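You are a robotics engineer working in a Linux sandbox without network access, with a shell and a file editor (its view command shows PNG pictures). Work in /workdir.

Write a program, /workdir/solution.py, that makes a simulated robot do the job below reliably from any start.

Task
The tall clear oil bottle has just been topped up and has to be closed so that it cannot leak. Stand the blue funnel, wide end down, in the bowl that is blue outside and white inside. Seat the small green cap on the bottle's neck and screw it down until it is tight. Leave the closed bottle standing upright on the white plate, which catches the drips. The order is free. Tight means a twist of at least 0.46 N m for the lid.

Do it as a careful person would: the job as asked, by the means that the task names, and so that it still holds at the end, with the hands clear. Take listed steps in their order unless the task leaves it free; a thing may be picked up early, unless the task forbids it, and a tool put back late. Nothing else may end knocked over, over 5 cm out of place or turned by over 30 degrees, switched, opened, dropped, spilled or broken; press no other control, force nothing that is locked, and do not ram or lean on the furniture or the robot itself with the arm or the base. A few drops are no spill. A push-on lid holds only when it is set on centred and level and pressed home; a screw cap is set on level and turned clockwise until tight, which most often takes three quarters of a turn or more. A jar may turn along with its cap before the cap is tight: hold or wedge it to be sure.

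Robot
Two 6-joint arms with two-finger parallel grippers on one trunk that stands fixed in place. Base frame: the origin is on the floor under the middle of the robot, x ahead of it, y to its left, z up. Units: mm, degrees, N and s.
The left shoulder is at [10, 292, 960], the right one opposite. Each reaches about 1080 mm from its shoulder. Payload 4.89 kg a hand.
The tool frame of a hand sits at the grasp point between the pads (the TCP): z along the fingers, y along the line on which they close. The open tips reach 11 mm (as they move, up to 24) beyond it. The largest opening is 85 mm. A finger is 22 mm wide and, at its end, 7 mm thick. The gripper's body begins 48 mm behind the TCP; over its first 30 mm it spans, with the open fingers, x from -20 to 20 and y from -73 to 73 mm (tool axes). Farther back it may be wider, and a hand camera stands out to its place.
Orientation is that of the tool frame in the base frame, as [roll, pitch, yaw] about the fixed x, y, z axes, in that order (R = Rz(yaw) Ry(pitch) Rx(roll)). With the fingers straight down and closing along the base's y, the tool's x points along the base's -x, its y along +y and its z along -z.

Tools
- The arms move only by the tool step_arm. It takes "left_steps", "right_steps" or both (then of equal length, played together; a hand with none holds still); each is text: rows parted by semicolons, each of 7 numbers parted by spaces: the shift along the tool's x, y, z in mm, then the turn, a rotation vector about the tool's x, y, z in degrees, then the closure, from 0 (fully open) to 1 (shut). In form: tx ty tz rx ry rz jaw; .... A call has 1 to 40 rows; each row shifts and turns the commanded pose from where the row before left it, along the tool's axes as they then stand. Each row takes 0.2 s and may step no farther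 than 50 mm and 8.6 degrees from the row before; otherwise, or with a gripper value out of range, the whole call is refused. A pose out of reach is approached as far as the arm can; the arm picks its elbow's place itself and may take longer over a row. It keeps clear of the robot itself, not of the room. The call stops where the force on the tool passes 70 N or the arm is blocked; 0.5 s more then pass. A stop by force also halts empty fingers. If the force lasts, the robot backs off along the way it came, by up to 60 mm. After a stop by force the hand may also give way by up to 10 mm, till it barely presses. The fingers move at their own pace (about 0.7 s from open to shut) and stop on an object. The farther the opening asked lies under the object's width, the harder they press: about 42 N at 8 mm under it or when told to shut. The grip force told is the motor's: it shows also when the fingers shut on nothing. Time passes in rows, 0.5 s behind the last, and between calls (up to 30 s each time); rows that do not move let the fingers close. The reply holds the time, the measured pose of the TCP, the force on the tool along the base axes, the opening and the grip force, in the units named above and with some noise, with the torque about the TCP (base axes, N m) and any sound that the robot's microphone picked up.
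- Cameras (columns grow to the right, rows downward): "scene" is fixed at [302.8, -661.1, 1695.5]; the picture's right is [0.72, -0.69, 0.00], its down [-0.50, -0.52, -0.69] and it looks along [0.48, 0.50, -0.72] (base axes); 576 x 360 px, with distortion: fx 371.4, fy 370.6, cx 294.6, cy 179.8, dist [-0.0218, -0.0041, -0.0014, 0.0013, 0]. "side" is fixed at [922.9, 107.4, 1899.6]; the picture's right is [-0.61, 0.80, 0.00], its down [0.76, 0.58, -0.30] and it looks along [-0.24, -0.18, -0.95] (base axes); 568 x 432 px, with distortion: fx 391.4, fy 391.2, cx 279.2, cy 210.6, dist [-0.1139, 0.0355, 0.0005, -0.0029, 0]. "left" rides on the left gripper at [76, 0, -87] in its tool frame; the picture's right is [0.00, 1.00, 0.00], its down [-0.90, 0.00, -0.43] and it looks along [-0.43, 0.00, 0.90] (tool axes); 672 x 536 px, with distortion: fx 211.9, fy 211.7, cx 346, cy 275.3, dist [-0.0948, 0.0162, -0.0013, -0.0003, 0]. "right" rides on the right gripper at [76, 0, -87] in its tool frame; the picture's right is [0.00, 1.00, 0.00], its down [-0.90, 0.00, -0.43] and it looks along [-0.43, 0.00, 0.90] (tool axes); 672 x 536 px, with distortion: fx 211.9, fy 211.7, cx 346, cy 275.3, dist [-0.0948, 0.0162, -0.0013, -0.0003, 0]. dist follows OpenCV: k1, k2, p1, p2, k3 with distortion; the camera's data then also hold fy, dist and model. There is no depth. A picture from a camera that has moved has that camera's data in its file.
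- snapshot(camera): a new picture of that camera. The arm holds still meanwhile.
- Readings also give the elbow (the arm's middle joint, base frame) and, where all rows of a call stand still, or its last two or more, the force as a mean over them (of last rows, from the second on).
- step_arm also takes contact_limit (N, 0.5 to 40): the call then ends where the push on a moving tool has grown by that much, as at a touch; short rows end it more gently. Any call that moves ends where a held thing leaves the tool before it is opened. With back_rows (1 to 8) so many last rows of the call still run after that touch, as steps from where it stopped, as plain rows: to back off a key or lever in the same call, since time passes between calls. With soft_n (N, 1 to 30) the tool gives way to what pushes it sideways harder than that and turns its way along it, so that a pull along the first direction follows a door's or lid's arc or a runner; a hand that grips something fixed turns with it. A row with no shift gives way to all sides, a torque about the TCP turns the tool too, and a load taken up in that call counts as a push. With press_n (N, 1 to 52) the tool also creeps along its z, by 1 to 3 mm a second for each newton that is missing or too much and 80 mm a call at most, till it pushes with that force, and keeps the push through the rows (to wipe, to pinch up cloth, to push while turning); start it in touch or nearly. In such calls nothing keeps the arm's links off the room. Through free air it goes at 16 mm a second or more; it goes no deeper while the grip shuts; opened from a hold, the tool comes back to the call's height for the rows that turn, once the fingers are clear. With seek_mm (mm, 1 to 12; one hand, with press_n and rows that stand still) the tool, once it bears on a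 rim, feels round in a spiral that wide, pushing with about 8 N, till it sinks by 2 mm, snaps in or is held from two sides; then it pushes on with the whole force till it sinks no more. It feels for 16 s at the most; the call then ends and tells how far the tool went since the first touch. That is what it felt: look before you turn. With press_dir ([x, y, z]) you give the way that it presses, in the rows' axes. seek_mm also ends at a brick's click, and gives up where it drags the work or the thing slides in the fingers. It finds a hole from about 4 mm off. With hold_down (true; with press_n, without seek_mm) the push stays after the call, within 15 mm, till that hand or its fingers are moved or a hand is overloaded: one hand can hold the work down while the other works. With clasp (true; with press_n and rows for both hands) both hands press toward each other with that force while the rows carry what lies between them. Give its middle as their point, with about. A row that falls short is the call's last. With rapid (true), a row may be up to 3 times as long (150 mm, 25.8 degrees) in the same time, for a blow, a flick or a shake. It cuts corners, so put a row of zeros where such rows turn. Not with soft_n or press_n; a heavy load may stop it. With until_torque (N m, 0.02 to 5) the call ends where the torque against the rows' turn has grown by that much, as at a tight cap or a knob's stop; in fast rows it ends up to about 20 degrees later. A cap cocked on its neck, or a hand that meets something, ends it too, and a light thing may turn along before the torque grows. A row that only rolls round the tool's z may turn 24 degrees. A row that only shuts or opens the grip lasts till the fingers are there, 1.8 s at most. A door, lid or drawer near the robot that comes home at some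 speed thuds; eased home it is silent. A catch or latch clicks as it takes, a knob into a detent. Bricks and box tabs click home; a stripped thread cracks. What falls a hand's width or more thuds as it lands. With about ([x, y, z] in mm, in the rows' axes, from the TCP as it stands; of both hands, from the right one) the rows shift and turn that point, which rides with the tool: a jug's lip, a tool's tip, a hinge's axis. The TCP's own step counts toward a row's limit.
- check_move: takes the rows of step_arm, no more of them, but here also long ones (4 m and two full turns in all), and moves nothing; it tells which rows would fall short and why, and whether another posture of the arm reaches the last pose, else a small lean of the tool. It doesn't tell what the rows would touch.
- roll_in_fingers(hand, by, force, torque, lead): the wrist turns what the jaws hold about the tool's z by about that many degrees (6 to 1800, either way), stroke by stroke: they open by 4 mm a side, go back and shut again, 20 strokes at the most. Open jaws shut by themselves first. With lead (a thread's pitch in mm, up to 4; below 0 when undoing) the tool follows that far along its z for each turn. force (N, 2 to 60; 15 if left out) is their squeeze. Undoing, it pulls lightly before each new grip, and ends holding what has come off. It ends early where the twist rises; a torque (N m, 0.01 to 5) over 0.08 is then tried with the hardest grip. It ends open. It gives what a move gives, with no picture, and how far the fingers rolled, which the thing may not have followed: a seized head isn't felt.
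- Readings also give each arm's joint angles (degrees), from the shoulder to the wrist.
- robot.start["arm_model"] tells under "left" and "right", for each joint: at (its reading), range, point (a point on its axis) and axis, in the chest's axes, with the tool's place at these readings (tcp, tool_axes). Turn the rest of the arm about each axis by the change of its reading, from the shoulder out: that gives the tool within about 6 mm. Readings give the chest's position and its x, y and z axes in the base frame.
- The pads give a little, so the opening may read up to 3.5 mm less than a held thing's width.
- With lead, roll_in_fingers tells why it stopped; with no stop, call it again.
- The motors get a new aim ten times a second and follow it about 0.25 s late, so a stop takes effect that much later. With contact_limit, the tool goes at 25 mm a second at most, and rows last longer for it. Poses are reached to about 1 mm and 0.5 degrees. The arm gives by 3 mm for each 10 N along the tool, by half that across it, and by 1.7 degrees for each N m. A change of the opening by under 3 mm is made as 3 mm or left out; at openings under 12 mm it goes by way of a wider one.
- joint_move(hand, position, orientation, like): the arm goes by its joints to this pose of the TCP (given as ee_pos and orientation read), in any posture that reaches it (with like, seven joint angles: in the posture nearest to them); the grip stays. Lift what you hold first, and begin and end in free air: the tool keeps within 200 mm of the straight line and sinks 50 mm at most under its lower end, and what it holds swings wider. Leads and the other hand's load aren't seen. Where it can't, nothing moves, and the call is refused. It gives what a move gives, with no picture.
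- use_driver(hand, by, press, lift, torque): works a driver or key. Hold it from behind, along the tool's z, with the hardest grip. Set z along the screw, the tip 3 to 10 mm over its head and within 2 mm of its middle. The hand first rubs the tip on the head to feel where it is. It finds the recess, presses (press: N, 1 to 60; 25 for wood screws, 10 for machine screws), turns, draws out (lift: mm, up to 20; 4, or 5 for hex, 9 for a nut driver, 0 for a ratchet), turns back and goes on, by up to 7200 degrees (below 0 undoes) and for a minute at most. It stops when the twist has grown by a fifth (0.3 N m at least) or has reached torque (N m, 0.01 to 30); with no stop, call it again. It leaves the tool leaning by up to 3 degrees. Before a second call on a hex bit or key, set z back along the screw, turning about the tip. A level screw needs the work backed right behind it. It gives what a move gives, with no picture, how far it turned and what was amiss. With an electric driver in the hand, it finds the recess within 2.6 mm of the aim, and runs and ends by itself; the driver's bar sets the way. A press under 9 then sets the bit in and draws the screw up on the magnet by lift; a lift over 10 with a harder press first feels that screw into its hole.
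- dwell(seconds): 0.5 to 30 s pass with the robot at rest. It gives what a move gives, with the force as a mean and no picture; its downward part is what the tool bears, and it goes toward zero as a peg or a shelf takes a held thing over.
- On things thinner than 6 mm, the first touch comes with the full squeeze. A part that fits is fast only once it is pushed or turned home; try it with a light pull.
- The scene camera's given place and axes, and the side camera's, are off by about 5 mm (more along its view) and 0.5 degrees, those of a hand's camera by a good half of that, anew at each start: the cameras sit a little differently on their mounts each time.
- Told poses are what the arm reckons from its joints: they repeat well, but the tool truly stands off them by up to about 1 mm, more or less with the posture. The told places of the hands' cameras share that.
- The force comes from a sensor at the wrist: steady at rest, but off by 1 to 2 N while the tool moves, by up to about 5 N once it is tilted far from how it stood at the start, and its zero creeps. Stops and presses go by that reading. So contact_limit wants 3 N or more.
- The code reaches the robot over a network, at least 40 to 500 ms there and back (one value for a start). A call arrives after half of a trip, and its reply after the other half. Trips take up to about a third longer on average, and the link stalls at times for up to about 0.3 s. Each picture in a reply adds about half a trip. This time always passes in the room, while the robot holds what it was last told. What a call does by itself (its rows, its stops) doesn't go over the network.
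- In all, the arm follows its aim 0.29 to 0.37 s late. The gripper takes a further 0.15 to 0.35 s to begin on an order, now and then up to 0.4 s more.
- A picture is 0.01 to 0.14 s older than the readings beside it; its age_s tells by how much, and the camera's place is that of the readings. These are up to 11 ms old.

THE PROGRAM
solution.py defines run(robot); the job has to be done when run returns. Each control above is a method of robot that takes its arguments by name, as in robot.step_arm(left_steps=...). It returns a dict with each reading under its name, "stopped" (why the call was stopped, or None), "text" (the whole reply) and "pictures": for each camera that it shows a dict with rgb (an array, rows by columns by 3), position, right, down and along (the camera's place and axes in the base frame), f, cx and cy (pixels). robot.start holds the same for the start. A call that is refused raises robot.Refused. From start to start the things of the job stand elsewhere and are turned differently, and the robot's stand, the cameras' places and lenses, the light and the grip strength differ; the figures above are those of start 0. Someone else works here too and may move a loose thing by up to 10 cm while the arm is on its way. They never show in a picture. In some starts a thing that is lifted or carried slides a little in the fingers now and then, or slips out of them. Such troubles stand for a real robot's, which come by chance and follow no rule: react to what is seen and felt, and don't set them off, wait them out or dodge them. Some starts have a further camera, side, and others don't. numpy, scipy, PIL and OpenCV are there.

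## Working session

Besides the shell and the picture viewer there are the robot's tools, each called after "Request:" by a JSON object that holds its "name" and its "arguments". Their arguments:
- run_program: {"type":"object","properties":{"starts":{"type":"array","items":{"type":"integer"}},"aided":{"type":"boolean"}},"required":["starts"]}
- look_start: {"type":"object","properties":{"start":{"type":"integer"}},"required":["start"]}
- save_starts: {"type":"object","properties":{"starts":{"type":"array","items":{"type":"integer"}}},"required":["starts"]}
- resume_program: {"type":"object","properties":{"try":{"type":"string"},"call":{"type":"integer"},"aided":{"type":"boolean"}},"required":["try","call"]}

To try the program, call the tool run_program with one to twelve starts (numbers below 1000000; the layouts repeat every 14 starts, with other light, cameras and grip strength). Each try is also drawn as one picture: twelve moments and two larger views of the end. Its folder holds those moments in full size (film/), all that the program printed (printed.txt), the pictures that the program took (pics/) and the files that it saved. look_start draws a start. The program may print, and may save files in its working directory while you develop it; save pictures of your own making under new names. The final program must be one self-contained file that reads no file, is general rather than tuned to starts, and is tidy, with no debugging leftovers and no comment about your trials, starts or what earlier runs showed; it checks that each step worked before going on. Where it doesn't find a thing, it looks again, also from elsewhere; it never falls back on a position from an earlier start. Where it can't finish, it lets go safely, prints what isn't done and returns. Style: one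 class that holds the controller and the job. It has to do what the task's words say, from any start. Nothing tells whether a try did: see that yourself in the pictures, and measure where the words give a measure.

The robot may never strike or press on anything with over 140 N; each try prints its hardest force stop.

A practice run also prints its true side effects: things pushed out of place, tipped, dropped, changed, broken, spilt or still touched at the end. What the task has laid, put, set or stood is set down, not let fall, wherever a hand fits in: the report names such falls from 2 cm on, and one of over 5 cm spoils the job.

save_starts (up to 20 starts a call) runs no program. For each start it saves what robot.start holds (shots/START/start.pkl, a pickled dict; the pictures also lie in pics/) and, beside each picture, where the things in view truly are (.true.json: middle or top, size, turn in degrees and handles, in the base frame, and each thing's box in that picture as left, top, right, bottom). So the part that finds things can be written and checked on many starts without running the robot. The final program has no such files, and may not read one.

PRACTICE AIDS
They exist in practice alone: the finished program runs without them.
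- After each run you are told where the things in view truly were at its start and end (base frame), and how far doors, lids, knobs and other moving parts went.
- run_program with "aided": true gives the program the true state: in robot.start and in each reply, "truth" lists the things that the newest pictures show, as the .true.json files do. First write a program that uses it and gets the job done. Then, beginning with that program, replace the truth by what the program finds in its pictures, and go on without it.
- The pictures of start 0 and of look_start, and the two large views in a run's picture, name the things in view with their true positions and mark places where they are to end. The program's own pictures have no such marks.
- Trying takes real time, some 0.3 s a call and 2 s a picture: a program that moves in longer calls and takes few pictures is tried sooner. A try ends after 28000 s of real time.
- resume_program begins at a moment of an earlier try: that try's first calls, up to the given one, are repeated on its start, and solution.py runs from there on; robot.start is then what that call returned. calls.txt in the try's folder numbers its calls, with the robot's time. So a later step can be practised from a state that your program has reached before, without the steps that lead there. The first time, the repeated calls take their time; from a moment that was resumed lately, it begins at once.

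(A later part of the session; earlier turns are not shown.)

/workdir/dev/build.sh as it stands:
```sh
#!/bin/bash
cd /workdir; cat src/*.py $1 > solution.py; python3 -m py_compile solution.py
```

```bash
cd /workdir && sed -n 10,60p runs/038_start2003/log.txt | cut -c1-260; echo; grep -h "locate bowl" runs/038_*/log.txt | awk '{for(i=1;i<=NF;i++) if($i=="q") print $(i+1)}' | sort -n | head -5; grep -h "!!" runs/038_*/log.txt | cut -c1-200 | sed 's/^[0-9]* //' | sed 's/[0-9.]\+/N/g' | sort | uniq -c | sort -rn | head -20
```

```text
61   locate plate [ 4.4 -3.  -1.2] q 1.00 look 10
65   locate plate [ 3.3  4.2 -1.2] q 1.00 look 11
70   locate plate [-4.   5.1 -1.2] q 1.00 look 12
70 round right plate err [-0.6  0.1 -1.2] mount [ 3.2 -4.   2.1]
75 close_in funnel left [771.   75.  838.8 -25.9  75. ]
80   locate funnel [-2.3  1.4 -1.2] q 0.89 look 13
82   locate funnel [-2.2  1.4 -1.2] q 0.89 look 14
87 tab -5 true -5.0
92 grip left spout 18.5 35.9 [770.6  75.4 839.5 -25.8  74.8]
98   locate bowl [-3.6  0.9 -1.2] q 0.59 look 16
101   locate bowl [-2.6  0.7 -1.2] q 0.51 look 17
103   locate bowl [-2.7  0.4 -1.2] q 0.51 look 18
105   locate bowl [-2.7  0.6 -1.2] q 0.52 look 19
107   locate bowl [-2.8  0.7 -1.1] q 0.51 look 20
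107 shift true 12.0
107 lined up; foot err [-1.8  1.  -1.5] offset [   1.    -0.2 -103. ] bias 8.3 tab 10 funnel:[739.1 283.8 858. ] yaw 7.0 tilt 0 bowl:[751. 285. 740.] yaw -165.0 tilt None
125 release left [736.5 284.9 900.2 -11.3  75.1] ('funnel', array([   1. ,   -0.2, -103. ])) [-0.3, -0.5, 0.8]
133 lean 1 dir 19 true 1
133 survey plate[-3.6 -2.9] bowl[-3.8  0.7] bottle[-2. -3.] funnel[-2.8  1.8] cap[-2.5 -3. ] missing [] on neck False | funnel:[739.1 284.  797. ] yaw 6.0 tilt 1 bottle tilt 0
139 carry left [ 917.    60.  1014.8  -22.8   55. ] [ 837.6   17.  1014.8  -27.4   55. ] [ 758.1  -26.1 1014.8  -32.6   55. ]
139 close_in bottle left [ 917.    60.  1000.8  -22.8   55. ]
143   locate bottle [ 1.4 -0.8 -1.2] q 0.63 look 23
146   locate bottle [-0.1 -0.2 -1.2] q 0.47 look 24
151   weigh -1.7 [ 918.8   63.  1000.8  -22.6   54.9] 84.7
155 grip left neck 32.9 35.2 [ 919.    62.8 1001.9  -22.6   54.8]
158   weigh -4.4 [ 919.    62.9 1015.7  -22.6   55.2] 30.3
158 haul False [ 919.    62.9 1015.7  -22.6   55.2] unladen -1.7 [3.7, 0.9, 4.4]
160 touch left [ 919.3   63.4 1015.6  -22.6   54.8] True [3.1, 0.7, 1.3]
160 release left [ 919.3   63.4 1015.6  -22.6   54.8] ('bottle', array([  -0.,   -0., -262.])) [3.1, 0.7, 1.3]
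168 lean 1 dir 23 true 1
168 survey plate[-3.6 -2.9] bowl[-3.8  0.7] bottle[-0.7 -2.6] funnel[-2.8  1.9] cap[-2.5 -3. ] missing [] on neck False | funnel:[739.1 284.  797. ] yaw 6.0 tilt 1 bottle tilt 0
174 carry left [ 921.3   59.4 1014.8  -22.7   55. ] [ 840.8   16.7 1014.8  -27.3   55. ] [ 760.3  -26.  1014.8  -32.5   55. ]
174 close_in bottle left [ 921.3   59.4 1000.8  -22.7   55. ]
178   locate bottle [ 1.2 -0.4 -1.2] q 0.64 look 27
181   locate bottle [-0.5 -0.6 -1.2] q 0.44 look 28
186   weigh -1.7 [ 921.    60.9 1000.5  -23.    54.8] 85.1
190 grip left neck 32.9 36.4 [ 920.7   61.3 1002.1  -23.    54.7]
193   weigh 7.0 [ 922.4   61.  1012.7  -23.    55.2] 32.6
198 haul True [ 841.    16.4 1014.7  -27.2   54.8] unladen -1.7 [2.8, 0.0, -6.7]
200   weigh 6.7 [ 841.    16.4 1014.5  -27.2   54.8] 32.6
204 haul True [ 760.6  -25.5 1015.4  -32.4   55.2] unladen -1.7 [2.2, 0.9, -7.3]
207 touch left [ 759.7  -26.3 1003.1  -32.4   55.2] True [2.6, 0.8, -4.0]
207 release left [ 759.7  -26.3 1003.1  -32.4   55.2] ('bottle', array([  -0.,   -0., -262.])) [2.6, 0.8, -4.0]
216 lean 1 dir 12 true 1
216 survey plate[-3.6 -2.9] bowl[-3.8  0.7] bottle[-0.3 -2.3] funnel[-2.5  2.3] cap[-4.  -1.5] missing [] on neck False | funnel:[739.1 284.  797. ] yaw 6.0 tilt 1 bottle tilt 0
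228   locate cap [-0.8  0.2 -1.2] q 1.00 look 31
232   locate cap [-0.5  0.4 -1.2] q 1.00 look 32
236   locate cap [-0.7  0.3 -1.2] q 1.00 look 33
236 round right cap err [-0.6  0.1 -1.2] mount [ 0.2 -0.2  0.1]
238   locate cap [-0.4  0.8 -1.2] q 1.00 look 34
245 grip right cap 36.3 36.4 [ 729.1 -149.9  763.3   82.    89.8]

0.44
0.51
0.51
0.51
0.52
      2 !! right ['the right tool went since the first touch: [-N, N, -N]', 'stopped in row N (right hand): it sank and bears again, or is held from two sides; the commanded pose is now the measure
```

```bash
cd /workdir && for s in 107; do grep -E "roll|press" runs/038_start$s/log.txt | cut -c1-160; done
```

```text
179 press {'press_n': 9} [ 842.6 -247.  1037.   169.5   90. ] [0.7, 1.3, 8.2]
186 press {'press_n': 9, 'seek_mm': 4} [ 841.  -245.5 1025.8  170.    90.2] [0.7, -0.7, -0.4]
196   roll 50 z 1022.2 Mz 0.04 F [0.3, 0.0, 6.4]
200   roll 50 z 1021.7 Mz 0.03 F [-2.0, 0.1, 8.8]
203   roll 50 z 1021.1 Mz 0.03 F [-3.0, -0.2, 8.7]
206   roll 50 z 1020.3 Mz 0.02 F [-3.6, 2.3, 8.5]
208   roll 12 z 1020.1 Mz 0.04 F [-2.8, 1.5, 9.8]
210   roll 12 z 1019.9 Mz 0.03 F [-1.6, 3.2, 7.7]
212   roll 12 z 1019.6 Mz 0.03 F [-2.2, 2.7, 7.5]
214   roll 12 z 1019.5 Mz 0.16 F [-0.4, 2.4, 7.3]
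216   roll 12 z 1019.2 Mz 0.53 F [-1.5, 1.8, 15.1]
217   roll 3 z 1019.1 Mz 0.59 F [0.3, 3.2, 15.5]
219   roll 2 z 1019.3 Mz 0.62 F [0.5, 2.4, 15.8]
221   roll 2 z 1019.3 Mz 0.62 F [-2.8, 1.7, 16.4]
222   roll 2 z 1019.1 Mz 0.58 F [0.1, 2.0, 15.9]
224   roll 2 z 1018.9 Mz 0.52 F [-3.0, 0.8, 16.4]
```

```bash
cd /workdir && dev/build.sh && awk 'length>120' solution.py | wc -l && wc -l solution.py && tail -8 solution.py && grep -nE "open\(|pickle|truth|import " solution.py; python3 -m pyflakes solution.py 2>&1 | head; cp solution.py dev/solution_v3_unaided.py
```

```text
0
1158 solution.py
                print(f"Setback: {trouble}.")
                self.let_go()
        tasks = self.open_tasks()
        print("Not done: " + "; ".join(tasks) + "." if tasks else "The job is done.")


def run(robot):
    Job(robot).run()
7:from collections import Counter
8:from contextlib import suppress
9:from itertools import product
11:import cv2
12:import numpy as np
13:from scipy.ndimage import map_coordinates
14:from scipy.optimize import least_squares, minimize
15:from scipy.spatial.transform import Rotation
python3.13: No module named pyflakes
```

Request:
{"name": "run_program", "arguments": {"starts": [3000,3001,3002,3003,3004,3005,3006,3007,3008,3009,3010,3011]}}

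```text
start 3000: the program ran to its end; ended at 418 s after 191 calls; force stops 0; side effects: none; picture: runs/039_start3000/film.png
truly, at the start (base frame, mm): funnel middle [889.0, 150.0, 802.0], turned -20.0 degrees; glaze bowl top [690.0, 261.0, 748.0], turned -121.0 degrees; sunflower oil bottle middle [640.0, -75.0, 876.0], turned -68.0 degrees; plate top [828.0, -480.0, 746.0], turned -125.0 degrees
truly, at the end (base frame, mm): funnel middle [689.0, 261.0, 859.0], turned -23.0 degrees; glaze bowl top [689.0, 260.0, 748.0], turned -122.0 degrees; sunflower oil bottle middle [831.0, -482.0, 883.0], turned -104.0 degrees; plate top [828.0, -480.0, 746.0], turned -125.0 degrees; lid middle [831.0, -481.0, 1014.0], turned 46.0 degrees
The cap took 0.68 N m after 262 degrees.
The job is done.

start 3001: the program ran to its end; ended at 368 s after 166 calls; force stops 0; side effects: none; picture: runs/039_start3001/film.png
truly, at the start (base frame, mm): funnel middle [920.0, 130.0, 802.0], turned 55.0 degrees; glaze bowl top [787.0, 363.0, 748.0], turned -119.0 degrees; sunflower oil bottle middle [915.0, -54.0, 876.0], turned 23.0 degrees; plate top [760.0, -599.0, 746.0], turned -115.0 degrees
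truly, at the end (base frame, mm): funnel middle [784.0, 361.0, 861.0], turned 70.0 degrees; glaze bowl top [784.0, 360.0, 748.0], turned -120.0 degrees; sunflower oil bottle middle [756.0, -599.0, 883.0], turned -20.0 degrees; plate top [760.0, -599.0, 746.0], turned -115.0 degrees; lid middle [756.0, -599.0, 1014.0], turned 67.0 degrees
The cap took 0.75 N m after 273 degrees.
The job is done.

start 3002: the program ran to its end; ended at 319 s after 160 calls; force stops 0; side effects: none; picture: runs/039_start3002/film.png
truly, at the start (base frame, mm): funnel middle [725.0, 197.0, 802.0], turned 159.0 degrees; glaze bowl top [799.0, 424.0, 748.0], turned 124.0 degrees; sunflower oil bottle middle [943.0, -47.0, 876.0], turned -80.0 degrees; plate top [859.0, -355.0, 746.0], turned -150.0 degrees
truly, at the end (base frame, mm): funnel middle [803.0, 423.0, 861.0], turned 179.0 degrees; sunflower oil bottle middle [861.0, -358.0, 883.0], turned -99.0 degrees; plate top [859.0, -355.0, 746.0], turned -150.0 degrees; lid middle [861.0, -358.0, 1014.0], turned 56.0 degrees
The cap took 0.81 N m after 266 degrees.
The job is done.

start 3003: the program ran to its end; ended at 331 s after 176 calls; force stops 0; side effects: none; picture: runs/039_start3003/film.png
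truly, at the start (base frame, mm): funnel middle [768.0, 224.0, 802.0], turned -12.0 degrees; glaze bowl top [727.0, 451.0, 748.0], turned 75.0 degrees; sunflower oil bottle middle [906.0, -106.0, 876.0], turned 170.0 degrees; plate top [859.0, -340.0, 746.0], turned -17.0 degrees
truly, at the end (base frame, mm): funnel middle [725.0, 452.0, 859.0], turned -2.0 degrees; glaze bowl top [726.0, 452.0, 748.0], turned 78.0 degrees; sunflower oil bottle middle [857.0, -341.0, 883.0], turned 154.0 degrees; plate top [859.0, -340.0, 746.0], turned -17.0 degrees; lid middle [857.0, -341.0, 1014.0], turned 58.0 degrees
Setback: the funnel has moved.
The cap took 0.66 N m after 262 degrees.
The job is done.

start 3004: the program ran to its end; ended at 360 s after 164 calls; force stops 0; side effects: none; picture: runs/039_start3004/film.png
truly, at the start (base frame, mm): funnel middle [647.0, 241.0, 802.0], turned -86.0 degrees; glaze bowl top [751.0, 453.0, 748.0], turned -107.0 degrees; sunflower oil bottle middle [945.0, -39.0, 876.0], turned -66.0 degrees; plate top [844.0, -489.0, 746.0], turned 88.0 degrees
truly, at the end (base frame, mm): funnel middle [750.0, 453.0, 860.0], turned -71.0 degrees; glaze bowl top [749.0, 453.0, 748.0], turned -106.0 degrees; sunflower oil bottle middle [846.0, -487.0, 883.0], turned -92.0 degrees; plate top [844.0, -489.0, 746.0], turned 89.0 degrees; lid middle [846.0, -487.0, 1014.0], turned 147.0 degrees
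The cap took 0.68 N m after 266 degrees.
The job is done.

start 3005: the program ran to its end; ended at 303 s after 161 calls; force stops 0; side effects: none; picture: runs/039_start3005/film.png
truly, at the start (base frame, mm): funnel middle [641.0, 1.0, 802.0], turned -140.0 degrees; glaze bowl top [710.0, 314.0, 748.0], turned 143.0 degrees; sunflower oil bottle middle [842.0, -247.0, 876.0], turned -98.0 degrees; plate top [691.0, -528.0, 746.0], turned -170.0 degrees; cereal bowl middle [710.0, 314.0, 774.0], turned 143.0 degrees
truly, at the end (base frame, mm): funnel middle [710.0, 316.0, 860.0], turned -114.0 degrees; sunflower oil bottle middle [685.0, -526.0, 883.0], turned -121.0 degrees; plate top [691.0, -528.0, 746.0], turned -170.0 degrees; lid middle [685.0, -526.0, 1014.0], turned 123.0 degrees
Setback: the right hand stopped in row 25 (right hand): the held thing left the tool; the commanded pose is now the measured one.
The cap took 0.67 N m after 262 degrees.
The job is done.

start 3006: the program ran to its end; ended at 322 s after 164 calls; force stops 0; side effects: none; picture: runs/039_start3006/film.png
truly, at the start (base frame, mm): funnel middle [740.0, 95.0, 802.0], turned -127.0 degrees; glaze bowl top [808.0, 336.0, 748.0], turned -55.0 degrees; sunflower oil bottle middle [980.0, 108.0, 876.0], turned -43.0 degrees; plate top [845.0, -532.0, 746.0], turned -138.0 degrees
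truly, at the end (base frame, mm): funnel middle [809.0, 337.0, 860.0], turned -109.0 degrees; glaze bowl top [808.0, 337.0, 748.0], turned -54.0 degrees; sunflower oil bottle middle [845.0, -536.0, 883.0], turned -94.0 degrees; plate top [845.0, -532.0, 746.0], turned -138.0 degrees; lid middle [845.0, -536.0, 1014.0], turned 78.0 degrees
The cap took 0.66 N m after 262 degrees.
The job is done.

start 3007: the program ran to its end; ended at 378 s after 194 calls; force stops 0; side effects: none; picture: runs/039_start3007/film.png
truly, at the start (base frame, mm): funnel middle [686.0, 58.0, 802.0], turned 122.0 degrees; glaze bowl top [688.0, 398.0, 748.0], turned 30.0 degrees; sunflower oil bottle middle [832.0, 72.0, 876.0], turned 76.0 degrees; plate top [738.0, -491.0, 746.0], turned 125.0 degrees
truly, at the end (base frame, mm): funnel middle [686.0, 397.0, 860.0], turned 152.0 degrees; glaze bowl top [686.0, 397.0, 748.0], turned 29.0 degrees; sunflower oil bottle middle [743.0, -491.0, 883.0], turned 26.0 degrees; plate top [738.0, -491.0, 746.0], turned 125.0 degrees; lid middle [743.0, -491.0, 1014.0], turned 140.0 degrees
The cap took 0.71 N m after 272 degrees.
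The job is done.

start 3008: the program ran to its end; ended at 325 s after 161 calls; force stops 0; side effects: none; picture: runs/039_start3008/film.png
truly, at the start (base frame, mm): funnel middle [775.0, 76.0, 802.0], turned 43.0 degrees; glaze bowl top [872.0, 363.0, 748.0], turned 163.0 degrees; sunflower oil bottle middle [962.0, -38.0, 876.0], turned -47.0 degrees; plate top [899.0, -481.0, 746.0], turned -9.0 degrees
truly, at the end (base frame, mm): funnel middle [870.0, 361.0, 859.0], turned 66.0 degrees; glaze bowl top [870.0, 361.0, 748.0], turned 165.0 degrees; sunflower oil bottle middle [897.0, -483.0, 883.0], turned -74.0 degrees; plate top [899.0, -481.0, 746.0], turned -9.0 degrees
The cap took 0.74 N m after 264 degrees.
The job is done.

start 3009: the program ran to its end; ended at 308 s after 145 calls; force stops 0; side effects: none; picture: runs/039_start3009/film.png
truly, at the start (base frame, mm): funnel middle [929.0, -58.0, 802.0], turned 3.0 degrees; glaze bowl top [739.0, 243.0, 748.0], turned -140.0 degrees; sunflower oil bottle middle [793.0, -92.0, 876.0], turned 6.0 degrees; plate top [799.0, -407.0, 746.0], turned -176.0 degrees
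truly, at the end (base frame, mm): funnel middle [739.0, 240.0, 859.0], turned 18.0 degrees; glaze bowl top [739.0, 240.0, 748.0], turned -142.0 degrees; sunflower oil bottle middle [802.0, -412.0, 883.0], turned -23.0 degrees; plate top [799.0, -407.0, 746.0], turned -176.0 degrees; lid middle [802.0, -412.0, 1014.0], turned 114.0 degrees
The cap took 0.66 N m after 275 degrees.
The job is done.

start 3010: the program ran to its end; ended at 362 s after 173 calls; force stops 0; side effects: none; picture: runs/039_start3010/film.png
truly, at the start (base frame, mm): funnel middle [743.0, -54.0, 802.0], turned -180.0 degrees; glaze bowl top [869.0, 254.0, 748.0], turned -9.0 degrees; sunflower oil bottle middle [890.0, 46.0, 876.0], turned -94.0 degrees; plate top [758.0, -462.0, 746.0], turned 70.0 degrees
truly, at the end (base frame, mm): funnel middle [871.0, 254.0, 861.0], turned -164.0 degrees; glaze bowl top [872.0, 253.0, 748.0], turned -11.0 degrees; sunflower oil bottle middle [757.0, -466.0, 883.0], turned -145.0 degrees; plate top [758.0, -462.0, 746.0], turned 70.0 degrees; lid middle [757.0, -466.0, 1014.0], turned 137.0 degrees
Setback: the funnel has moved.
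The cap took 0.66 N m after 276 degrees.
The job is done.

start 3011: the program ran to its end; ended at 343 s after 187 calls; force stops 0; side effects: none; picture: runs/039_start3011/film.png
truly, at the start (base frame, mm): funnel middle [783.0, 73.0, 802.0], turned -5.0 degrees; glaze bowl top [751.0, 285.0, 748.0], turned -165.0 degrees; sunflower oil bottle middle [919.0, 63.0, 876.0], turned 170.0 degrees; plate top [817.0, -424.0, 746.0], turned 56.0 degrees
truly, at the end (base frame, mm): funnel middle [751.0, 286.0, 861.0], turned 4.0 degrees; glaze bowl top [750.0, 285.0, 748.0], turned -166.0 degrees; sunflower oil bottle middle [815.0, -424.0, 883.0], turned 120.0 degrees; plate top [817.0, -424.0, 746.0], turned 56.0 degrees; lid middle [816.0, -424.0, 1014.0], turned 75.0 degrees
Setback: the funnel has slid in the fingers.
The cap took 0.67 N m after 268 degrees.
The job is done.
```

```bash
cd /workdir && grep -n "left the tool" -B14 -A14 runs/039_start3005/calls.txt | cut -c1-220; ls runs/039_start3005 runs/039_start3005/pics | tr '\n' ' '
```

```text
runs/039_start3005: calls.txt film film.png pics printed.txt solution.py  runs/039_start3005/pics: 000_left.json 000_left.png 000_right.json 000_right.png 000_scene.json 000_scene.png 000_side.json 000_side.png 003_left.json 003_left.png 004_right.json 004_right.png 015_left.json 015_left.png 016_right.json 016_right.png 021_left.json 021_left.png 023_left.json 023_left.png 026_left.json 026_left.png 028_left.json 028_left.png 033_right.json 033_right.png 036_right.json 036_right.png 038_right.json 038_right.png 041_right.json 041_right.png 046_left.json 046_left.png 048_left.json 048_left.png 055_left.json 055_left.png 057_left.json 057_left.png 060_left.json 060_left.png 070_left.json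 070_left.png 071_right.json 071_right.png 076_right.json 076_right.png 078_right.json 078_right.png 081_right.json 081_right.png 083_right.json 083_right.png 089_right.json 089_right.png 097_left.json 097_left.png 098_right.json 098_right.png 102_right.json 102_right.png 105_right.json 105_right.png 107_right.json 107_right.png 109_right.json 109_right.png 117_right.json 117_right.png 120_right.json 120_right.png 122_right.json 122_right.png 124_right.json 124_right.png 130_right.json 130_right.png 133_right.json 133_right.png 135_right.json 135_right.png 137_right.json 137_right.png 164_left.json 164_left.png 165_right.json 165_right.png 169_right.json 169_right.png 171_right.json 171_right.png 183_right.json 183_right.png 190_left.json 190_left.png 191_right.json 191_right.png 
```

View /workdir/runs/039_start3005/film.png

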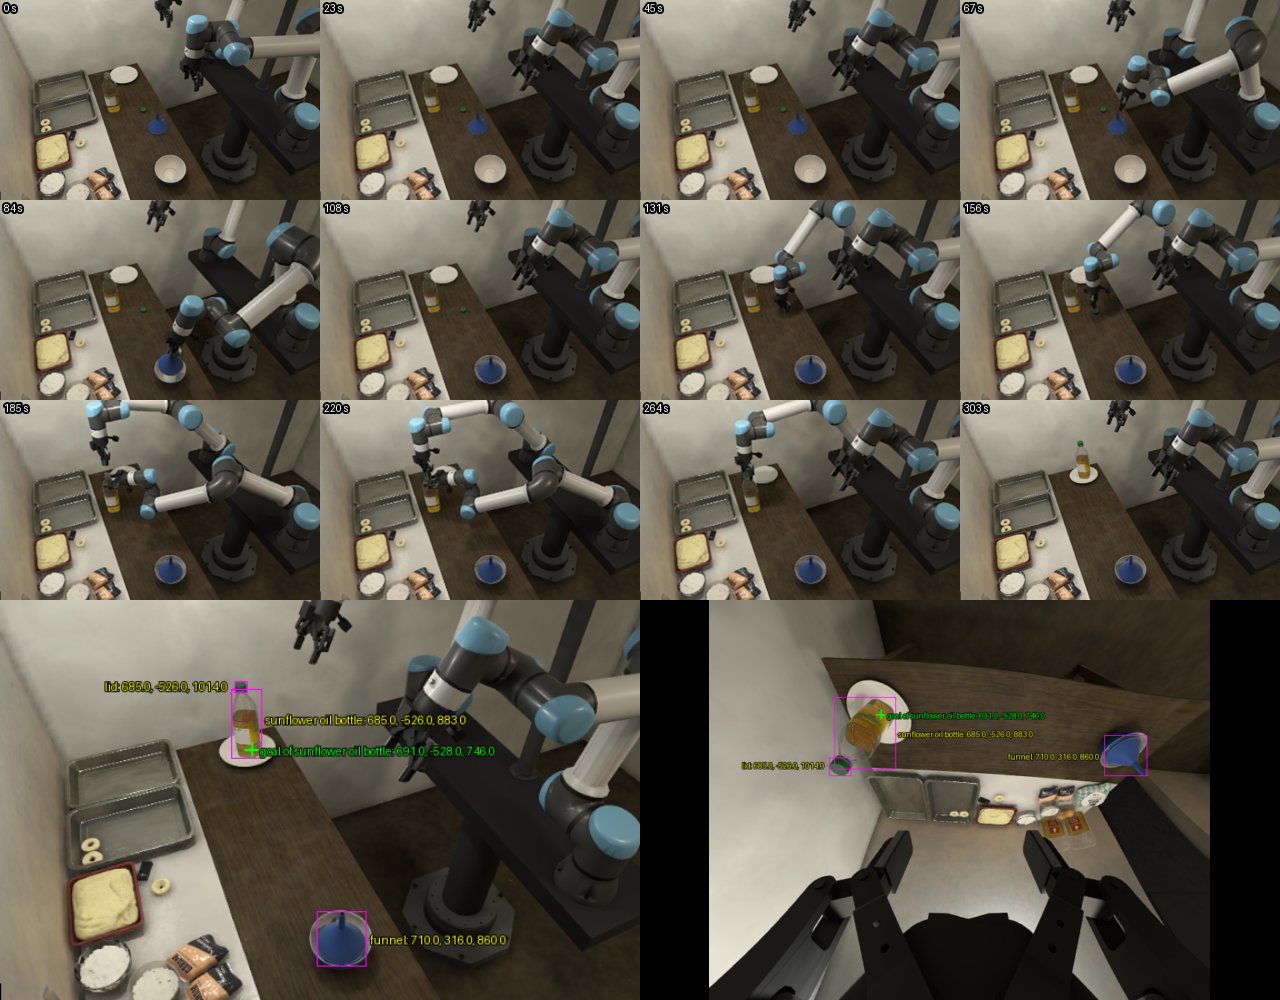

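```bash
cd /workdir && sed -n 84,104p runs/039_start3005/calls.txt | cut -c1-330; python3 - <<'E'
from PIL import Image
ims=[Image.open(f'/workdir/runs/039_start3005/pics/{n}_right.png') for n in ('083','089','098','109')]
W=Image.new('RGB',(672*2,536*2))
for i,m in enumerate(ims): W.paste(m,(672*(i%2),536*(i//2)))
W.save('/workdir/dev/tmp_cap.png')
E
```

```text
84 156.5 s snapshot
85 158.9 s step_arm
86 159.0 s snapshot
87 160.7 s step_arm
88 160.8 s snapshot
89 162.7 s step_arm
90 163.7 s step_arm
91 164.7 s step_arm
92 165.6 s step_arm
93 167.4 s step_arm
94 168.7 s step_arm
95 168.8 s snapshot
96 175.1 s step_arm
97 175.2 s snapshot
98 179.1 s step_arm
99 179.2 s snapshot
100 181.8 s step_arm
101 181.9 s snapshot
102 185.4 s step_arm
103 187.9 s step_arm
104 189.2 s step_arm
```

View /workdir/dev/tmp_cap.png

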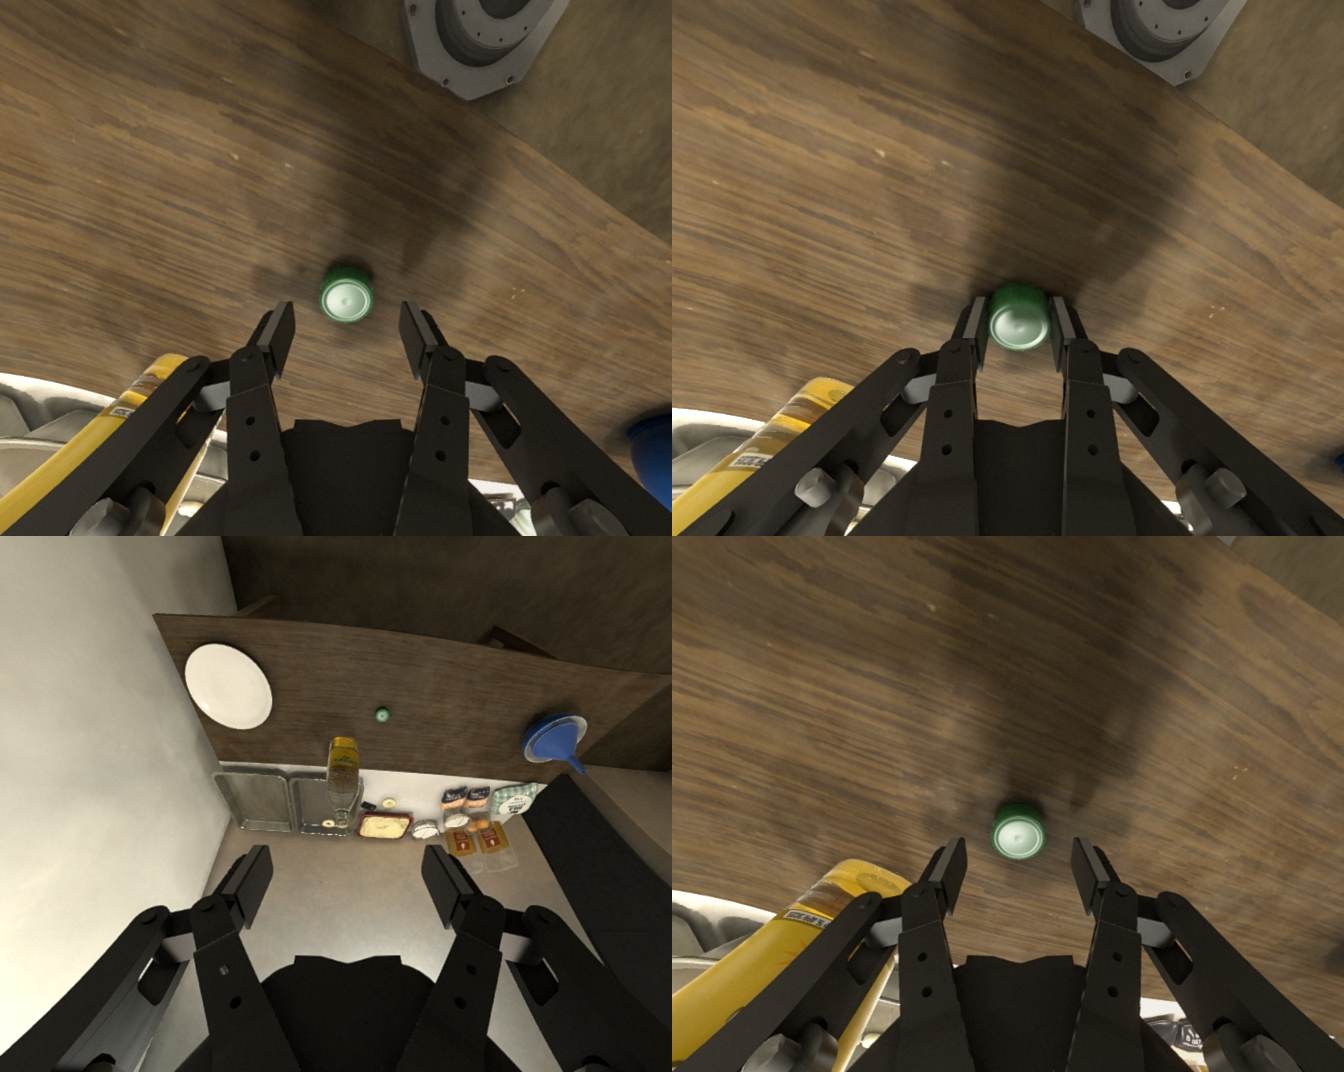

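Request:
{"name": "run_program", "arguments": {"starts": [3012,3013,3014,3015,3016,3017,3018,3019,3020,3021,3022,3023]}}

```text
start 3012: the program ran to its end; ended at 345 s after 174 calls; force stops 0; side effects: none; picture: runs/040_start3012/film.png
truly, at the start (base frame, mm): funnel middle [620.0, -63.0, 802.0], turned 102.0 degrees; glaze bowl top [608.0, 287.0, 748.0], turned 175.0 degrees; sunflower oil bottle middle [872.0, 70.0, 876.0], turned 32.0 degrees; plate top [766.0, -416.0, 746.0], turned -21.0 degrees; cereal bowl middle [608.0, 287.0, 774.0], turned 175.0 degrees
truly, at the end (base frame, mm): funnel middle [606.0, 287.0, 861.0], turned 129.0 degrees; glaze bowl top [607.0, 287.0, 748.0], turned 174.0 degrees; sunflower oil bottle middle [767.0, -414.0, 883.0], turned -6.0 degrees; plate top [766.0, -416.0, 746.0], turned -21.0 degrees; lid middle [767.0, -414.0, 1014.0], turned 146.0 degrees
The cap took 0.71 N m after 271 degrees.
The job is done.

start 3013: the program ran to its end; ended at 341 s after 170 calls; force stops 0; side effects: none; picture: runs/040_start3013/film.png
truly, at the start (base frame, mm): funnel middle [706.0, 126.0, 802.0], turned -135.0 degrees; glaze bowl top [769.0, 452.0, 748.0], turned 136.0 degrees; sunflower oil bottle middle [862.0, 87.0, 876.0], turned -70.0 degrees; plate top [694.0, -437.0, 746.0], turned -138.0 degrees
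truly, at the end (base frame, mm): funnel middle [768.0, 453.0, 860.0], turned -107.0 degrees; glaze bowl top [769.0, 452.0, 748.0], turned 135.0 degrees; sunflower oil bottle middle [694.0, -438.0, 883.0], turned -111.0 degrees; plate top [694.0, -437.0, 746.0], turned -138.0 degrees; lid middle [694.0, -437.0, 1014.0], turned 139.0 degrees
The cap took 0.70 N m after 266 degrees.
The job is done.

start 3014: the program ran to its end; ended at 388 s after 165 calls; force stops 0; side effects: none; picture: runs/040_start3014/film.png
truly, at the start (base frame, mm): funnel middle [889.0, 150.0, 802.0], turned -20.0 degrees; glaze bowl top [690.0, 261.0, 748.0], turned -121.0 degrees; sunflower oil bottle middle [640.0, -75.0, 876.0], turned -68.0 degrees; plate top [828.0, -480.0, 746.0], turned -125.0 degrees
truly, at the end (base frame, mm): funnel middle [689.0, 262.0, 861.0], turned -17.0 degrees; glaze bowl top [690.0, 262.0, 748.0], turned -124.0 degrees; sunflower oil bottle middle [826.0, -480.0, 883.0], turned -110.0 degrees; plate top [828.0, -480.0, 746.0], turned -125.0 degrees; lid middle [826.0, -480.0, 1014.0], turned 38.0 degrees
The cap took 0.65 N m after 271 degrees.
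The job is done.

start 3015: the program ran to its end; ended at 409 s after 174 calls; force stops 0; side effects: none; picture: runs/040_start3015/film.png
truly, at the start (base frame, mm): funnel middle [920.0, 130.0, 802.0], turned 55.0 degrees; glaze bowl top [787.0, 363.0, 748.0], turned -119.0 degrees; sunflower oil bottle middle [915.0, -54.0, 876.0], turned 23.0 degrees; plate top [760.0, -599.0, 746.0], turned -115.0 degrees
truly, at the end (base frame, mm): funnel middle [785.0, 361.0, 861.0], turned 70.0 degrees; glaze bowl top [785.0, 361.0, 748.0], turned -119.0 degrees; sunflower oil bottle middle [763.0, -599.0, 883.0], turned -17.0 degrees; plate top [760.0, -599.0, 746.0], turned -115.0 degrees; lid middle [763.0, -599.0, 1014.0], turned 62.0 degrees
The cap took 0.66 N m after 266 degrees.
The job is done.

start 3016: the program ran to its end; ended at 337 s after 167 calls; force stops 0; side effects: none; picture: runs/040_start3016/film.png
truly, at the start (base frame, mm): funnel middle [725.0, 198.0, 802.0], turned 159.0 degrees; glaze bowl top [799.0, 424.0, 748.0], turned 125.0 degrees; sunflower oil bottle middle [943.0, -47.0, 876.0], turned -80.0 degrees; plate top [859.0, -355.0, 746.0], turned -150.0 degrees
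truly, at the end (base frame, mm): funnel middle [801.0, 424.0, 861.0], turned 174.0 degrees; glaze bowl top [802.0, 424.0, 748.0], turned 125.0 degrees; sunflower oil bottle middle [859.0, -354.0, 883.0], turned -93.0 degrees; plate top [859.0, -355.0, 746.0], turned -150.0 degrees; lid middle [859.0, -354.0, 1014.0], turned 57.0 degrees
The cap took 0.69 N m after 262 degrees.
The job is done.

start 3017: the program ran to its end; ended at 333 s after 159 calls; force stops 0; side effects: none; picture: runs/040_start3017/film.png
truly, at the start (base frame, mm): funnel middle [768.0, 224.0, 802.0], turned -12.0 degrees; glaze bowl top [727.0, 451.0, 748.0], turned 75.0 degrees; sunflower oil bottle middle [906.0, -106.0, 876.0], turned 170.0 degrees; plate top [859.0, -340.0, 746.0], turned -17.0 degrees
truly, at the end (base frame, mm): funnel middle [725.0, 449.0, 861.0], turned 6.0 degrees; glaze bowl top [724.0, 450.0, 748.0], turned 76.0 degrees; sunflower oil bottle middle [853.0, -342.0, 883.0], turned 155.0 degrees; plate top [859.0, -340.0, 746.0], turned -17.0 degrees; lid middle [853.0, -342.0, 1014.0], turned 58.0 degrees
The cap took 0.68 N m after 263 degrees.
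The job is done.

start 3018: the program ran to its end; ended at 307 s after 162 calls; force stops 0; side effects: none; picture: runs/040_start3018/film.png
truly, at the start (base frame, mm): funnel middle [647.0, 241.0, 802.0], turned -86.0 degrees; glaze bowl top [751.0, 453.0, 748.0], turned -107.0 degrees; sunflower oil bottle middle [945.0, -39.0, 876.0], turned -66.0 degrees; plate top [844.0, -489.0, 746.0], turned 88.0 degrees
truly, at the end (base frame, mm): funnel middle [748.0, 454.0, 859.0], turned -67.0 degrees; glaze bowl top [749.0, 454.0, 748.0], turned -107.0 degrees; sunflower oil bottle middle [843.0, -490.0, 883.0], turned -94.0 degrees; plate top [844.0, -489.0, 746.0], turned 88.0 degrees; lid middle [843.0, -490.0, 1014.0], turned -160.0 degrees
The cap took 0.69 N m after 265 degrees.
The job is done.

start 3019: the program ran to its end; ended at 311 s after 145 calls; force stops 0; side effects: none; picture: runs/040_start3019/film.png
truly, at the start (base frame, mm): funnel middle [641.0, 1.0, 802.0], turned -140.0 degrees; glaze bowl top [710.0, 314.0, 748.0], turned 143.0 degrees; sunflower oil bottle middle [842.0, -247.0, 876.0], turned -98.0 degrees; plate top [691.0, -528.0, 746.0], turned -170.0 degrees
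truly, at the end (base frame, mm): funnel middle [710.0, 315.0, 860.0], turned -114.0 degrees; glaze bowl top [712.0, 315.0, 748.0], turned 144.0 degrees; sunflower oil bottle middle [694.0, -527.0, 883.0], turned -126.0 degrees; plate top [691.0, -528.0, 746.0], turned -170.0 degrees; lid middle [694.0, -527.0, 1014.0], turned 127.0 degrees
The cap took 0.68 N m after 279 degrees.
The job is done.

start 3020: the program ran to its end; ended at 342 s after 163 calls; force stops 0; side effects: none; picture: runs/040_start3020/film.png
truly, at the start (base frame, mm): funnel middle [740.0, 95.0, 802.0], turned -127.0 degrees; glaze bowl top [808.0, 336.0, 748.0], turned -55.0 degrees; sunflower oil bottle middle [980.0, 108.0, 876.0], turned -43.0 degrees; plate top [845.0, -532.0, 746.0], turned -138.0 degrees
truly, at the end (base frame, mm): funnel middle [807.0, 336.0, 861.0], turned -108.0 degrees; glaze bowl top [808.0, 335.0, 748.0], turned -55.0 degrees; sunflower oil bottle middle [841.0, -535.0, 883.0], turned -96.0 degrees; plate top [845.0, -532.0, 746.0], turned -138.0 degrees; lid middle [841.0, -535.0, 1014.0], turned 75.0 degrees
The cap took 0.74 N m after 268 degrees.
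The job is done.

start 3021: the program ran to its end; ended at 317 s after 167 calls; force stops 0; side effects: none; picture: runs/040_start3021/film.png
truly, at the start (base frame, mm): funnel middle [686.0, 58.0, 802.0], turned 122.0 degrees; glaze bowl top [688.0, 398.0, 748.0], turned 30.0 degrees; sunflower oil bottle middle [832.0, 72.0, 876.0], turned 76.0 degrees; plate top [738.0, -491.0, 746.0], turned 125.0 degrees
truly, at the end (base frame, mm): funnel middle [686.0, 397.0, 859.0], turned 150.0 degrees; glaze bowl top [686.0, 397.0, 748.0], turned 29.0 degrees; sunflower oil bottle middle [740.0, -490.0, 883.0], turned 26.0 degrees; plate top [738.0, -491.0, 746.0], turned 125.0 degrees; lid middle [740.0, -490.0, 1014.0], turned 137.0 degrees
The cap took 0.66 N m after 271 degrees.
The job is done.

start 3022: the program ran to its end; ended at 329 s after 171 calls; force stops 0; side effects: none; picture: runs/040_start3022/film.png
truly, at the start (base frame, mm): funnel middle [775.0, 76.0, 802.0], turned 43.0 degrees; glaze bowl top [872.0, 363.0, 748.0], turned 163.0 degrees; sunflower oil bottle middle [962.0, -38.0, 876.0], turned -47.0 degrees; plate top [899.0, -481.0, 746.0], turned -9.0 degrees
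truly, at the end (base frame, mm): funnel middle [873.0, 361.0, 861.0], turned 69.0 degrees; glaze bowl top [871.0, 361.0, 748.0], turned 164.0 degrees; sunflower oil bottle middle [895.0, -480.0, 883.0], turned -71.0 degrees; plate top [899.0, -481.0, 746.0], turned -9.0 degrees
Setback: the funnel has moved.
The cap took 0.72 N m after 265 degrees.
The job is done.

start 3023: the program ran to its end; ended at 261 s after 139 calls; force stops 0; side effects: none; picture: runs/040_start3023/film.png
truly, at the start (base frame, mm): funnel middle [929.0, -58.0, 802.0], turned 3.0 degrees; glaze bowl top [739.0, 243.0, 748.0], turned -140.0 degrees; sunflower oil bottle middle [793.0, -92.0, 876.0], turned 6.0 degrees; plate top [799.0, -407.0, 746.0], turned -176.0 degrees
truly, at the end (base frame, mm): funnel middle [738.0, 241.0, 859.0], turned 18.0 degrees; glaze bowl top [738.0, 241.0, 748.0], turned -142.0 degrees; sunflower oil bottle middle [802.0, -406.0, 883.0], turned -23.0 degrees; plate top [799.0, -407.0, 746.0], turned -176.0 degrees; lid middle [802.0, -406.0, 1014.0], turned 116.0 degrees
The cap took 0.70 N m after 273 degrees.
The job is done.
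```

Request:
{"name": "run_program", "arguments": {"starts": [48211,130977,207450,333333,415926,502648,618033,707106,771234,866025,914271,987654]}}

```text
start 48211: the program ran to its end; ended at 352 s after 158 calls; force stops 0; side effects: none; picture: runs/041_start48211/film.png
truly, at the start (base frame, mm): funnel middle [641.0, 1.0, 802.0], turned -140.0 degrees; glaze bowl top [710.0, 314.0, 748.0], turned 143.0 degrees; sunflower oil bottle middle [842.0, -247.0, 876.0], turned -98.0 degrees; plate top [691.0, -528.0, 746.0], turned -170.0 degrees
truly, at the end (base frame, mm): funnel middle [712.0, 316.0, 859.0], turned -115.0 degrees; glaze bowl top [712.0, 316.0, 748.0], turned 145.0 degrees; sunflower oil bottle middle [688.0, -528.0, 883.0], turned -127.0 degrees; plate top [691.0, -528.0, 746.0], turned -170.0 degrees; lid middle [688.0, -528.0, 1014.0], turned 130.0 degrees
Setback: the left hand stopped in row 8 (left hand): the held thing left the tool; the commanded pose is now the measured one.
The cap took 0.73 N m after 278 degrees.
The job is done.

start 130977: the program ran to its end; ended at 312 s after 158 calls; force stops 0; side effects: none; picture: runs/041_start130977/film.png
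truly, at the start (base frame, mm): funnel middle [768.0, 224.0, 802.0], turned -12.0 degrees; glaze bowl top [727.0, 451.0, 748.0], turned 75.0 degrees; sunflower oil bottle middle [906.0, -106.0, 876.0], turned 170.0 degrees; plate top [859.0, -340.0, 746.0], turned -17.0 degrees
truly, at the end (base frame, mm): funnel middle [726.0, 450.0, 861.0], turned 6.0 degrees; glaze bowl top [726.0, 450.0, 748.0], turned 75.0 degrees; sunflower oil bottle middle [856.0, -337.0, 883.0], turned 154.0 degrees; plate top [859.0, -340.0, 746.0], turned -17.0 degrees; lid middle [856.0, -337.0, 1014.0], turned 59.0 degrees
The cap took 0.66 N m after 261 degrees.
The job is done.

start 207450: the program ran to its end; ended at 322 s after 159 calls; force stops 0; side effects: none; picture: runs/041_start207450/film.png
truly, at the start (base frame, mm): funnel middle [775.0, 76.0, 802.0], turned 43.0 degrees; glaze bowl top [872.0, 363.0, 748.0], turned 163.0 degrees; sunflower oil bottle middle [962.0, -38.0, 876.0], turned -47.0 degrees; plate top [899.0, -481.0, 746.0], turned -9.0 degrees
truly, at the end (base frame, mm): funnel middle [872.0, 360.0, 861.0], turned 67.0 degrees; glaze bowl top [870.0, 361.0, 748.0], turned 162.0 degrees; sunflower oil bottle middle [894.0, -483.0, 883.0], turned -73.0 degrees; plate top [899.0, -481.0, 746.0], turned -9.0 degrees
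The cap took 0.72 N m after 261 degrees.
The job is done.

start 333333: the program ran to its end; ended at 394 s after 171 calls; force stops 0; side effects: none; picture: runs/041_start333333/film.png
truly, at the start (base frame, mm): funnel middle [768.0, 224.0, 802.0], turned -12.0 degrees; glaze bowl top [727.0, 451.0, 748.0], turned 75.0 degrees; sunflower oil bottle middle [906.0, -106.0, 876.0], turned 170.0 degrees; plate top [859.0, -340.0, 746.0], turned -17.0 degrees
truly, at the end (base frame, mm): funnel middle [724.0, 450.0, 861.0], turned 6.0 degrees; glaze bowl top [724.0, 450.0, 748.0], turned 76.0 degrees; sunflower oil bottle middle [863.0, -340.0, 883.0], turned 154.0 degrees; plate top [859.0, -340.0, 746.0], turned -17.0 degrees; lid middle [863.0, -340.0, 1014.0], turned 55.0 degrees
The cap took 0.66 N m after 265 degrees.
The job is done.

start 415926: the program ran to its end; ended at 402 s after 175 calls; force stops 0; side effects: none; picture: runs/041_start415926/film.png
truly, at the start (base frame, mm): funnel middle [743.0, -54.0, 802.0], turned -180.0 degrees; glaze bowl top [869.0, 254.0, 748.0], turned -9.0 degrees; sunflower oil bottle middle [890.0, 46.0, 876.0], turned -94.0 degrees; plate top [758.0, -462.0, 746.0], turned 70.0 degrees
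truly, at the end (base frame, mm): funnel middle [868.0, 255.0, 861.0], turned -156.0 degrees; glaze bowl top [869.0, 255.0, 748.0], turned -9.0 degrees; sunflower oil bottle middle [756.0, -466.0, 883.0], turned -151.0 degrees; plate top [758.0, -462.0, 746.0], turned 70.0 degrees; lid middle [756.0, -466.0, 1014.0], turned 73.0 degrees
The cap took 0.72 N m after 290 degrees.
The job is done.

start 502648: the program ran to its end; ended at 377 s after 180 calls; force stops 0; side effects: none; picture: runs/041_start502648/film.png
truly, at the start (base frame, mm): funnel middle [725.0, 198.0, 802.0], turned 159.0 degrees; glaze bowl top [799.0, 424.0, 748.0], turned 125.0 degrees; sunflower oil bottle middle [943.0, -47.0, 876.0], turned -80.0 degrees; plate top [859.0, -355.0, 746.0], turned -150.0 degrees
truly, at the end (base frame, mm): funnel middle [801.0, 424.0, 861.0], turned 176.0 degrees; sunflower oil bottle middle [859.0, -358.0, 883.0], turned -102.0 degrees; plate top [859.0, -355.0, 746.0], turned -150.0 degrees; lid middle [859.0, -358.0, 1014.0], turned 52.0 degrees
The cap took 0.67 N m after 267 degrees.
The job is done.

start 618033: the program ran to its end; ended at 302 s after 164 calls; force stops 0; side effects: none; picture: runs/041_start618033/film.png
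truly, at the start (base frame, mm): funnel middle [706.0, 126.0, 802.0], turned -135.0 degrees; glaze bowl top [769.0, 452.0, 748.0], turned 136.0 degrees; sunflower oil bottle middle [862.0, 87.0, 876.0], turned -70.0 degrees; plate top [694.0, -437.0, 746.0], turned -138.0 degrees; lid middle [680.0, -150.0, 749.0], turned -90.0 degrees
truly, at the end (base frame, mm): funnel middle [771.0, 453.0, 860.0], turned -108.0 degrees; sunflower oil bottle middle [694.0, -437.0, 883.0], turned -117.0 degrees; plate top [694.0, -437.0, 746.0], turned -138.0 degrees; lid middle [694.0, -437.0, 1014.0], turned 134.0 degrees
The cap took 0.66 N m after 271 degrees.
The job is done.

start 707106: the program ran to its end; ended at 361 s after 199 calls; force stops 0; side effects: none; picture: runs/041_start707106/film.png
truly, at the start (base frame, mm): funnel middle [647.0, 241.0, 802.0], turned -86.0 degrees; glaze bowl top [751.0, 453.0, 748.0], turned -107.0 degrees; sunflower oil bottle middle [945.0, -39.0, 876.0], turned -66.0 degrees; plate top [844.0, -489.0, 746.0], turned 88.0 degrees
truly, at the end (base frame, mm): funnel middle [750.0, 452.0, 861.0], turned -61.0 degrees; sunflower oil bottle middle [841.0, -489.0, 883.0], turned -93.0 degrees; plate top [844.0, -489.0, 746.0], turned 89.0 degrees; lid middle [841.0, -489.0, 1014.0], turned -161.0 degrees
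Setback: the funnel has moved.
The cap took 0.66 N m after 266 degrees.
The job is done.

start 771234: the program ran to its end; ended at 323 s after 181 calls; force stops 0; side effects: none; picture: runs/041_start771234/film.png
truly, at the start (base frame, mm): funnel middle [620.0, -63.0, 802.0], turned 102.0 degrees; glaze bowl top [608.0, 287.0, 748.0], turned 175.0 degrees; sunflower oil bottle middle [872.0, 70.0, 876.0], turned 32.0 degrees; plate top [766.0, -416.0, 746.0], turned -21.0 degrees; cereal bowl middle [608.0, 287.0, 774.0], turned 175.0 degrees
truly, at the end (base frame, mm): funnel middle [609.0, 285.0, 861.0], turned 122.0 degrees; glaze bowl top [609.0, 285.0, 748.0], turned 173.0 degrees; sunflower oil bottle middle [767.0, -414.0, 883.0], turned -9.0 degrees; plate top [766.0, -416.0, 746.0], turned -21.0 degrees; lid middle [767.0, -414.0, 1014.0], turned 150.0 degrees
Setback: the funnel has moved.
The cap took 0.71 N m after 269 degrees.
The job is done.

start 866025: the program ran to its end; ended at 276 s after 143 calls; force stops 0; side effects: none; picture: runs/041_start866025/film.png
truly, at the start (base frame, mm): funnel middle [929.0, -58.0, 802.0], turned 3.0 degrees; glaze bowl top [739.0, 243.0, 748.0], turned -140.0 degrees; sunflower oil bottle middle [793.0, -92.0, 876.0], turned 6.0 degrees; plate top [799.0, -407.0, 746.0], turned -176.0 degrees; cereal bowl middle [739.0, 243.0, 774.0], turned -140.0 degrees
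truly, at the end (base frame, mm): funnel middle [740.0, 242.0, 860.0], turned 18.0 degrees; glaze bowl top [739.0, 243.0, 748.0], turned -139.0 degrees; sunflower oil bottle middle [802.0, -408.0, 883.0], turned -24.0 degrees; plate top [799.0, -407.0, 746.0], turned -176.0 degrees; lid middle [802.0, -408.0, 1014.0], turned 116.0 degrees
The cap took 0.66 N m after 273 degrees.
The job is done.

start 914271: the program ran to its end; ended at 331 s after 168 calls; force stops 0; side effects: none; picture: runs/041_start914271/film.png
truly, at the start (base frame, mm): funnel middle [783.0, 73.0, 802.0], turned -5.0 degrees; glaze bowl top [751.0, 285.0, 748.0], turned -165.0 degrees; sunflower oil bottle middle [919.0, 63.0, 876.0], turned 170.0 degrees; plate top [817.0, -424.0, 746.0], turned 56.0 degrees
truly, at the end (base frame, mm): funnel middle [750.0, 285.0, 860.0], turned 10.0 degrees; glaze bowl top [750.0, 284.0, 748.0], turned -167.0 degrees; sunflower oil bottle middle [817.0, -425.0, 883.0], turned 121.0 degrees; plate top [817.0, -424.0, 746.0], turned 56.0 degrees; lid middle [817.0, -425.0, 1014.0], turned 75.0 degrees
The cap took 0.70 N m after 273 degrees.
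The job is done.

start 987654: the program ran to its end; ended at 334 s after 169 calls; force stops 0; side effects: none; picture: runs/041_start987654/film.png
truly, at the start (base frame, mm): funnel middle [740.0, 95.0, 802.0], turned -127.0 degrees; glaze bowl top [808.0, 336.0, 748.0], turned -55.0 degrees; sunflower oil bottle middle [980.0, 108.0, 876.0], turned -43.0 degrees; plate top [845.0, -532.0, 746.0], turned -138.0 degrees
truly, at the end (base frame, mm): funnel middle [808.0, 337.0, 860.0], turned -109.0 degrees; glaze bowl top [809.0, 337.0, 748.0], turned -54.0 degrees; sunflower oil bottle middle [847.0, -531.0, 883.0], turned -105.0 degrees; plate top [845.0, -532.0, 746.0], turned -138.0 degrees; lid middle [847.0, -531.0, 1014.0], turned 125.0 degrees
The cap took 0.78 N m after 285 degrees.
The job is done.
```

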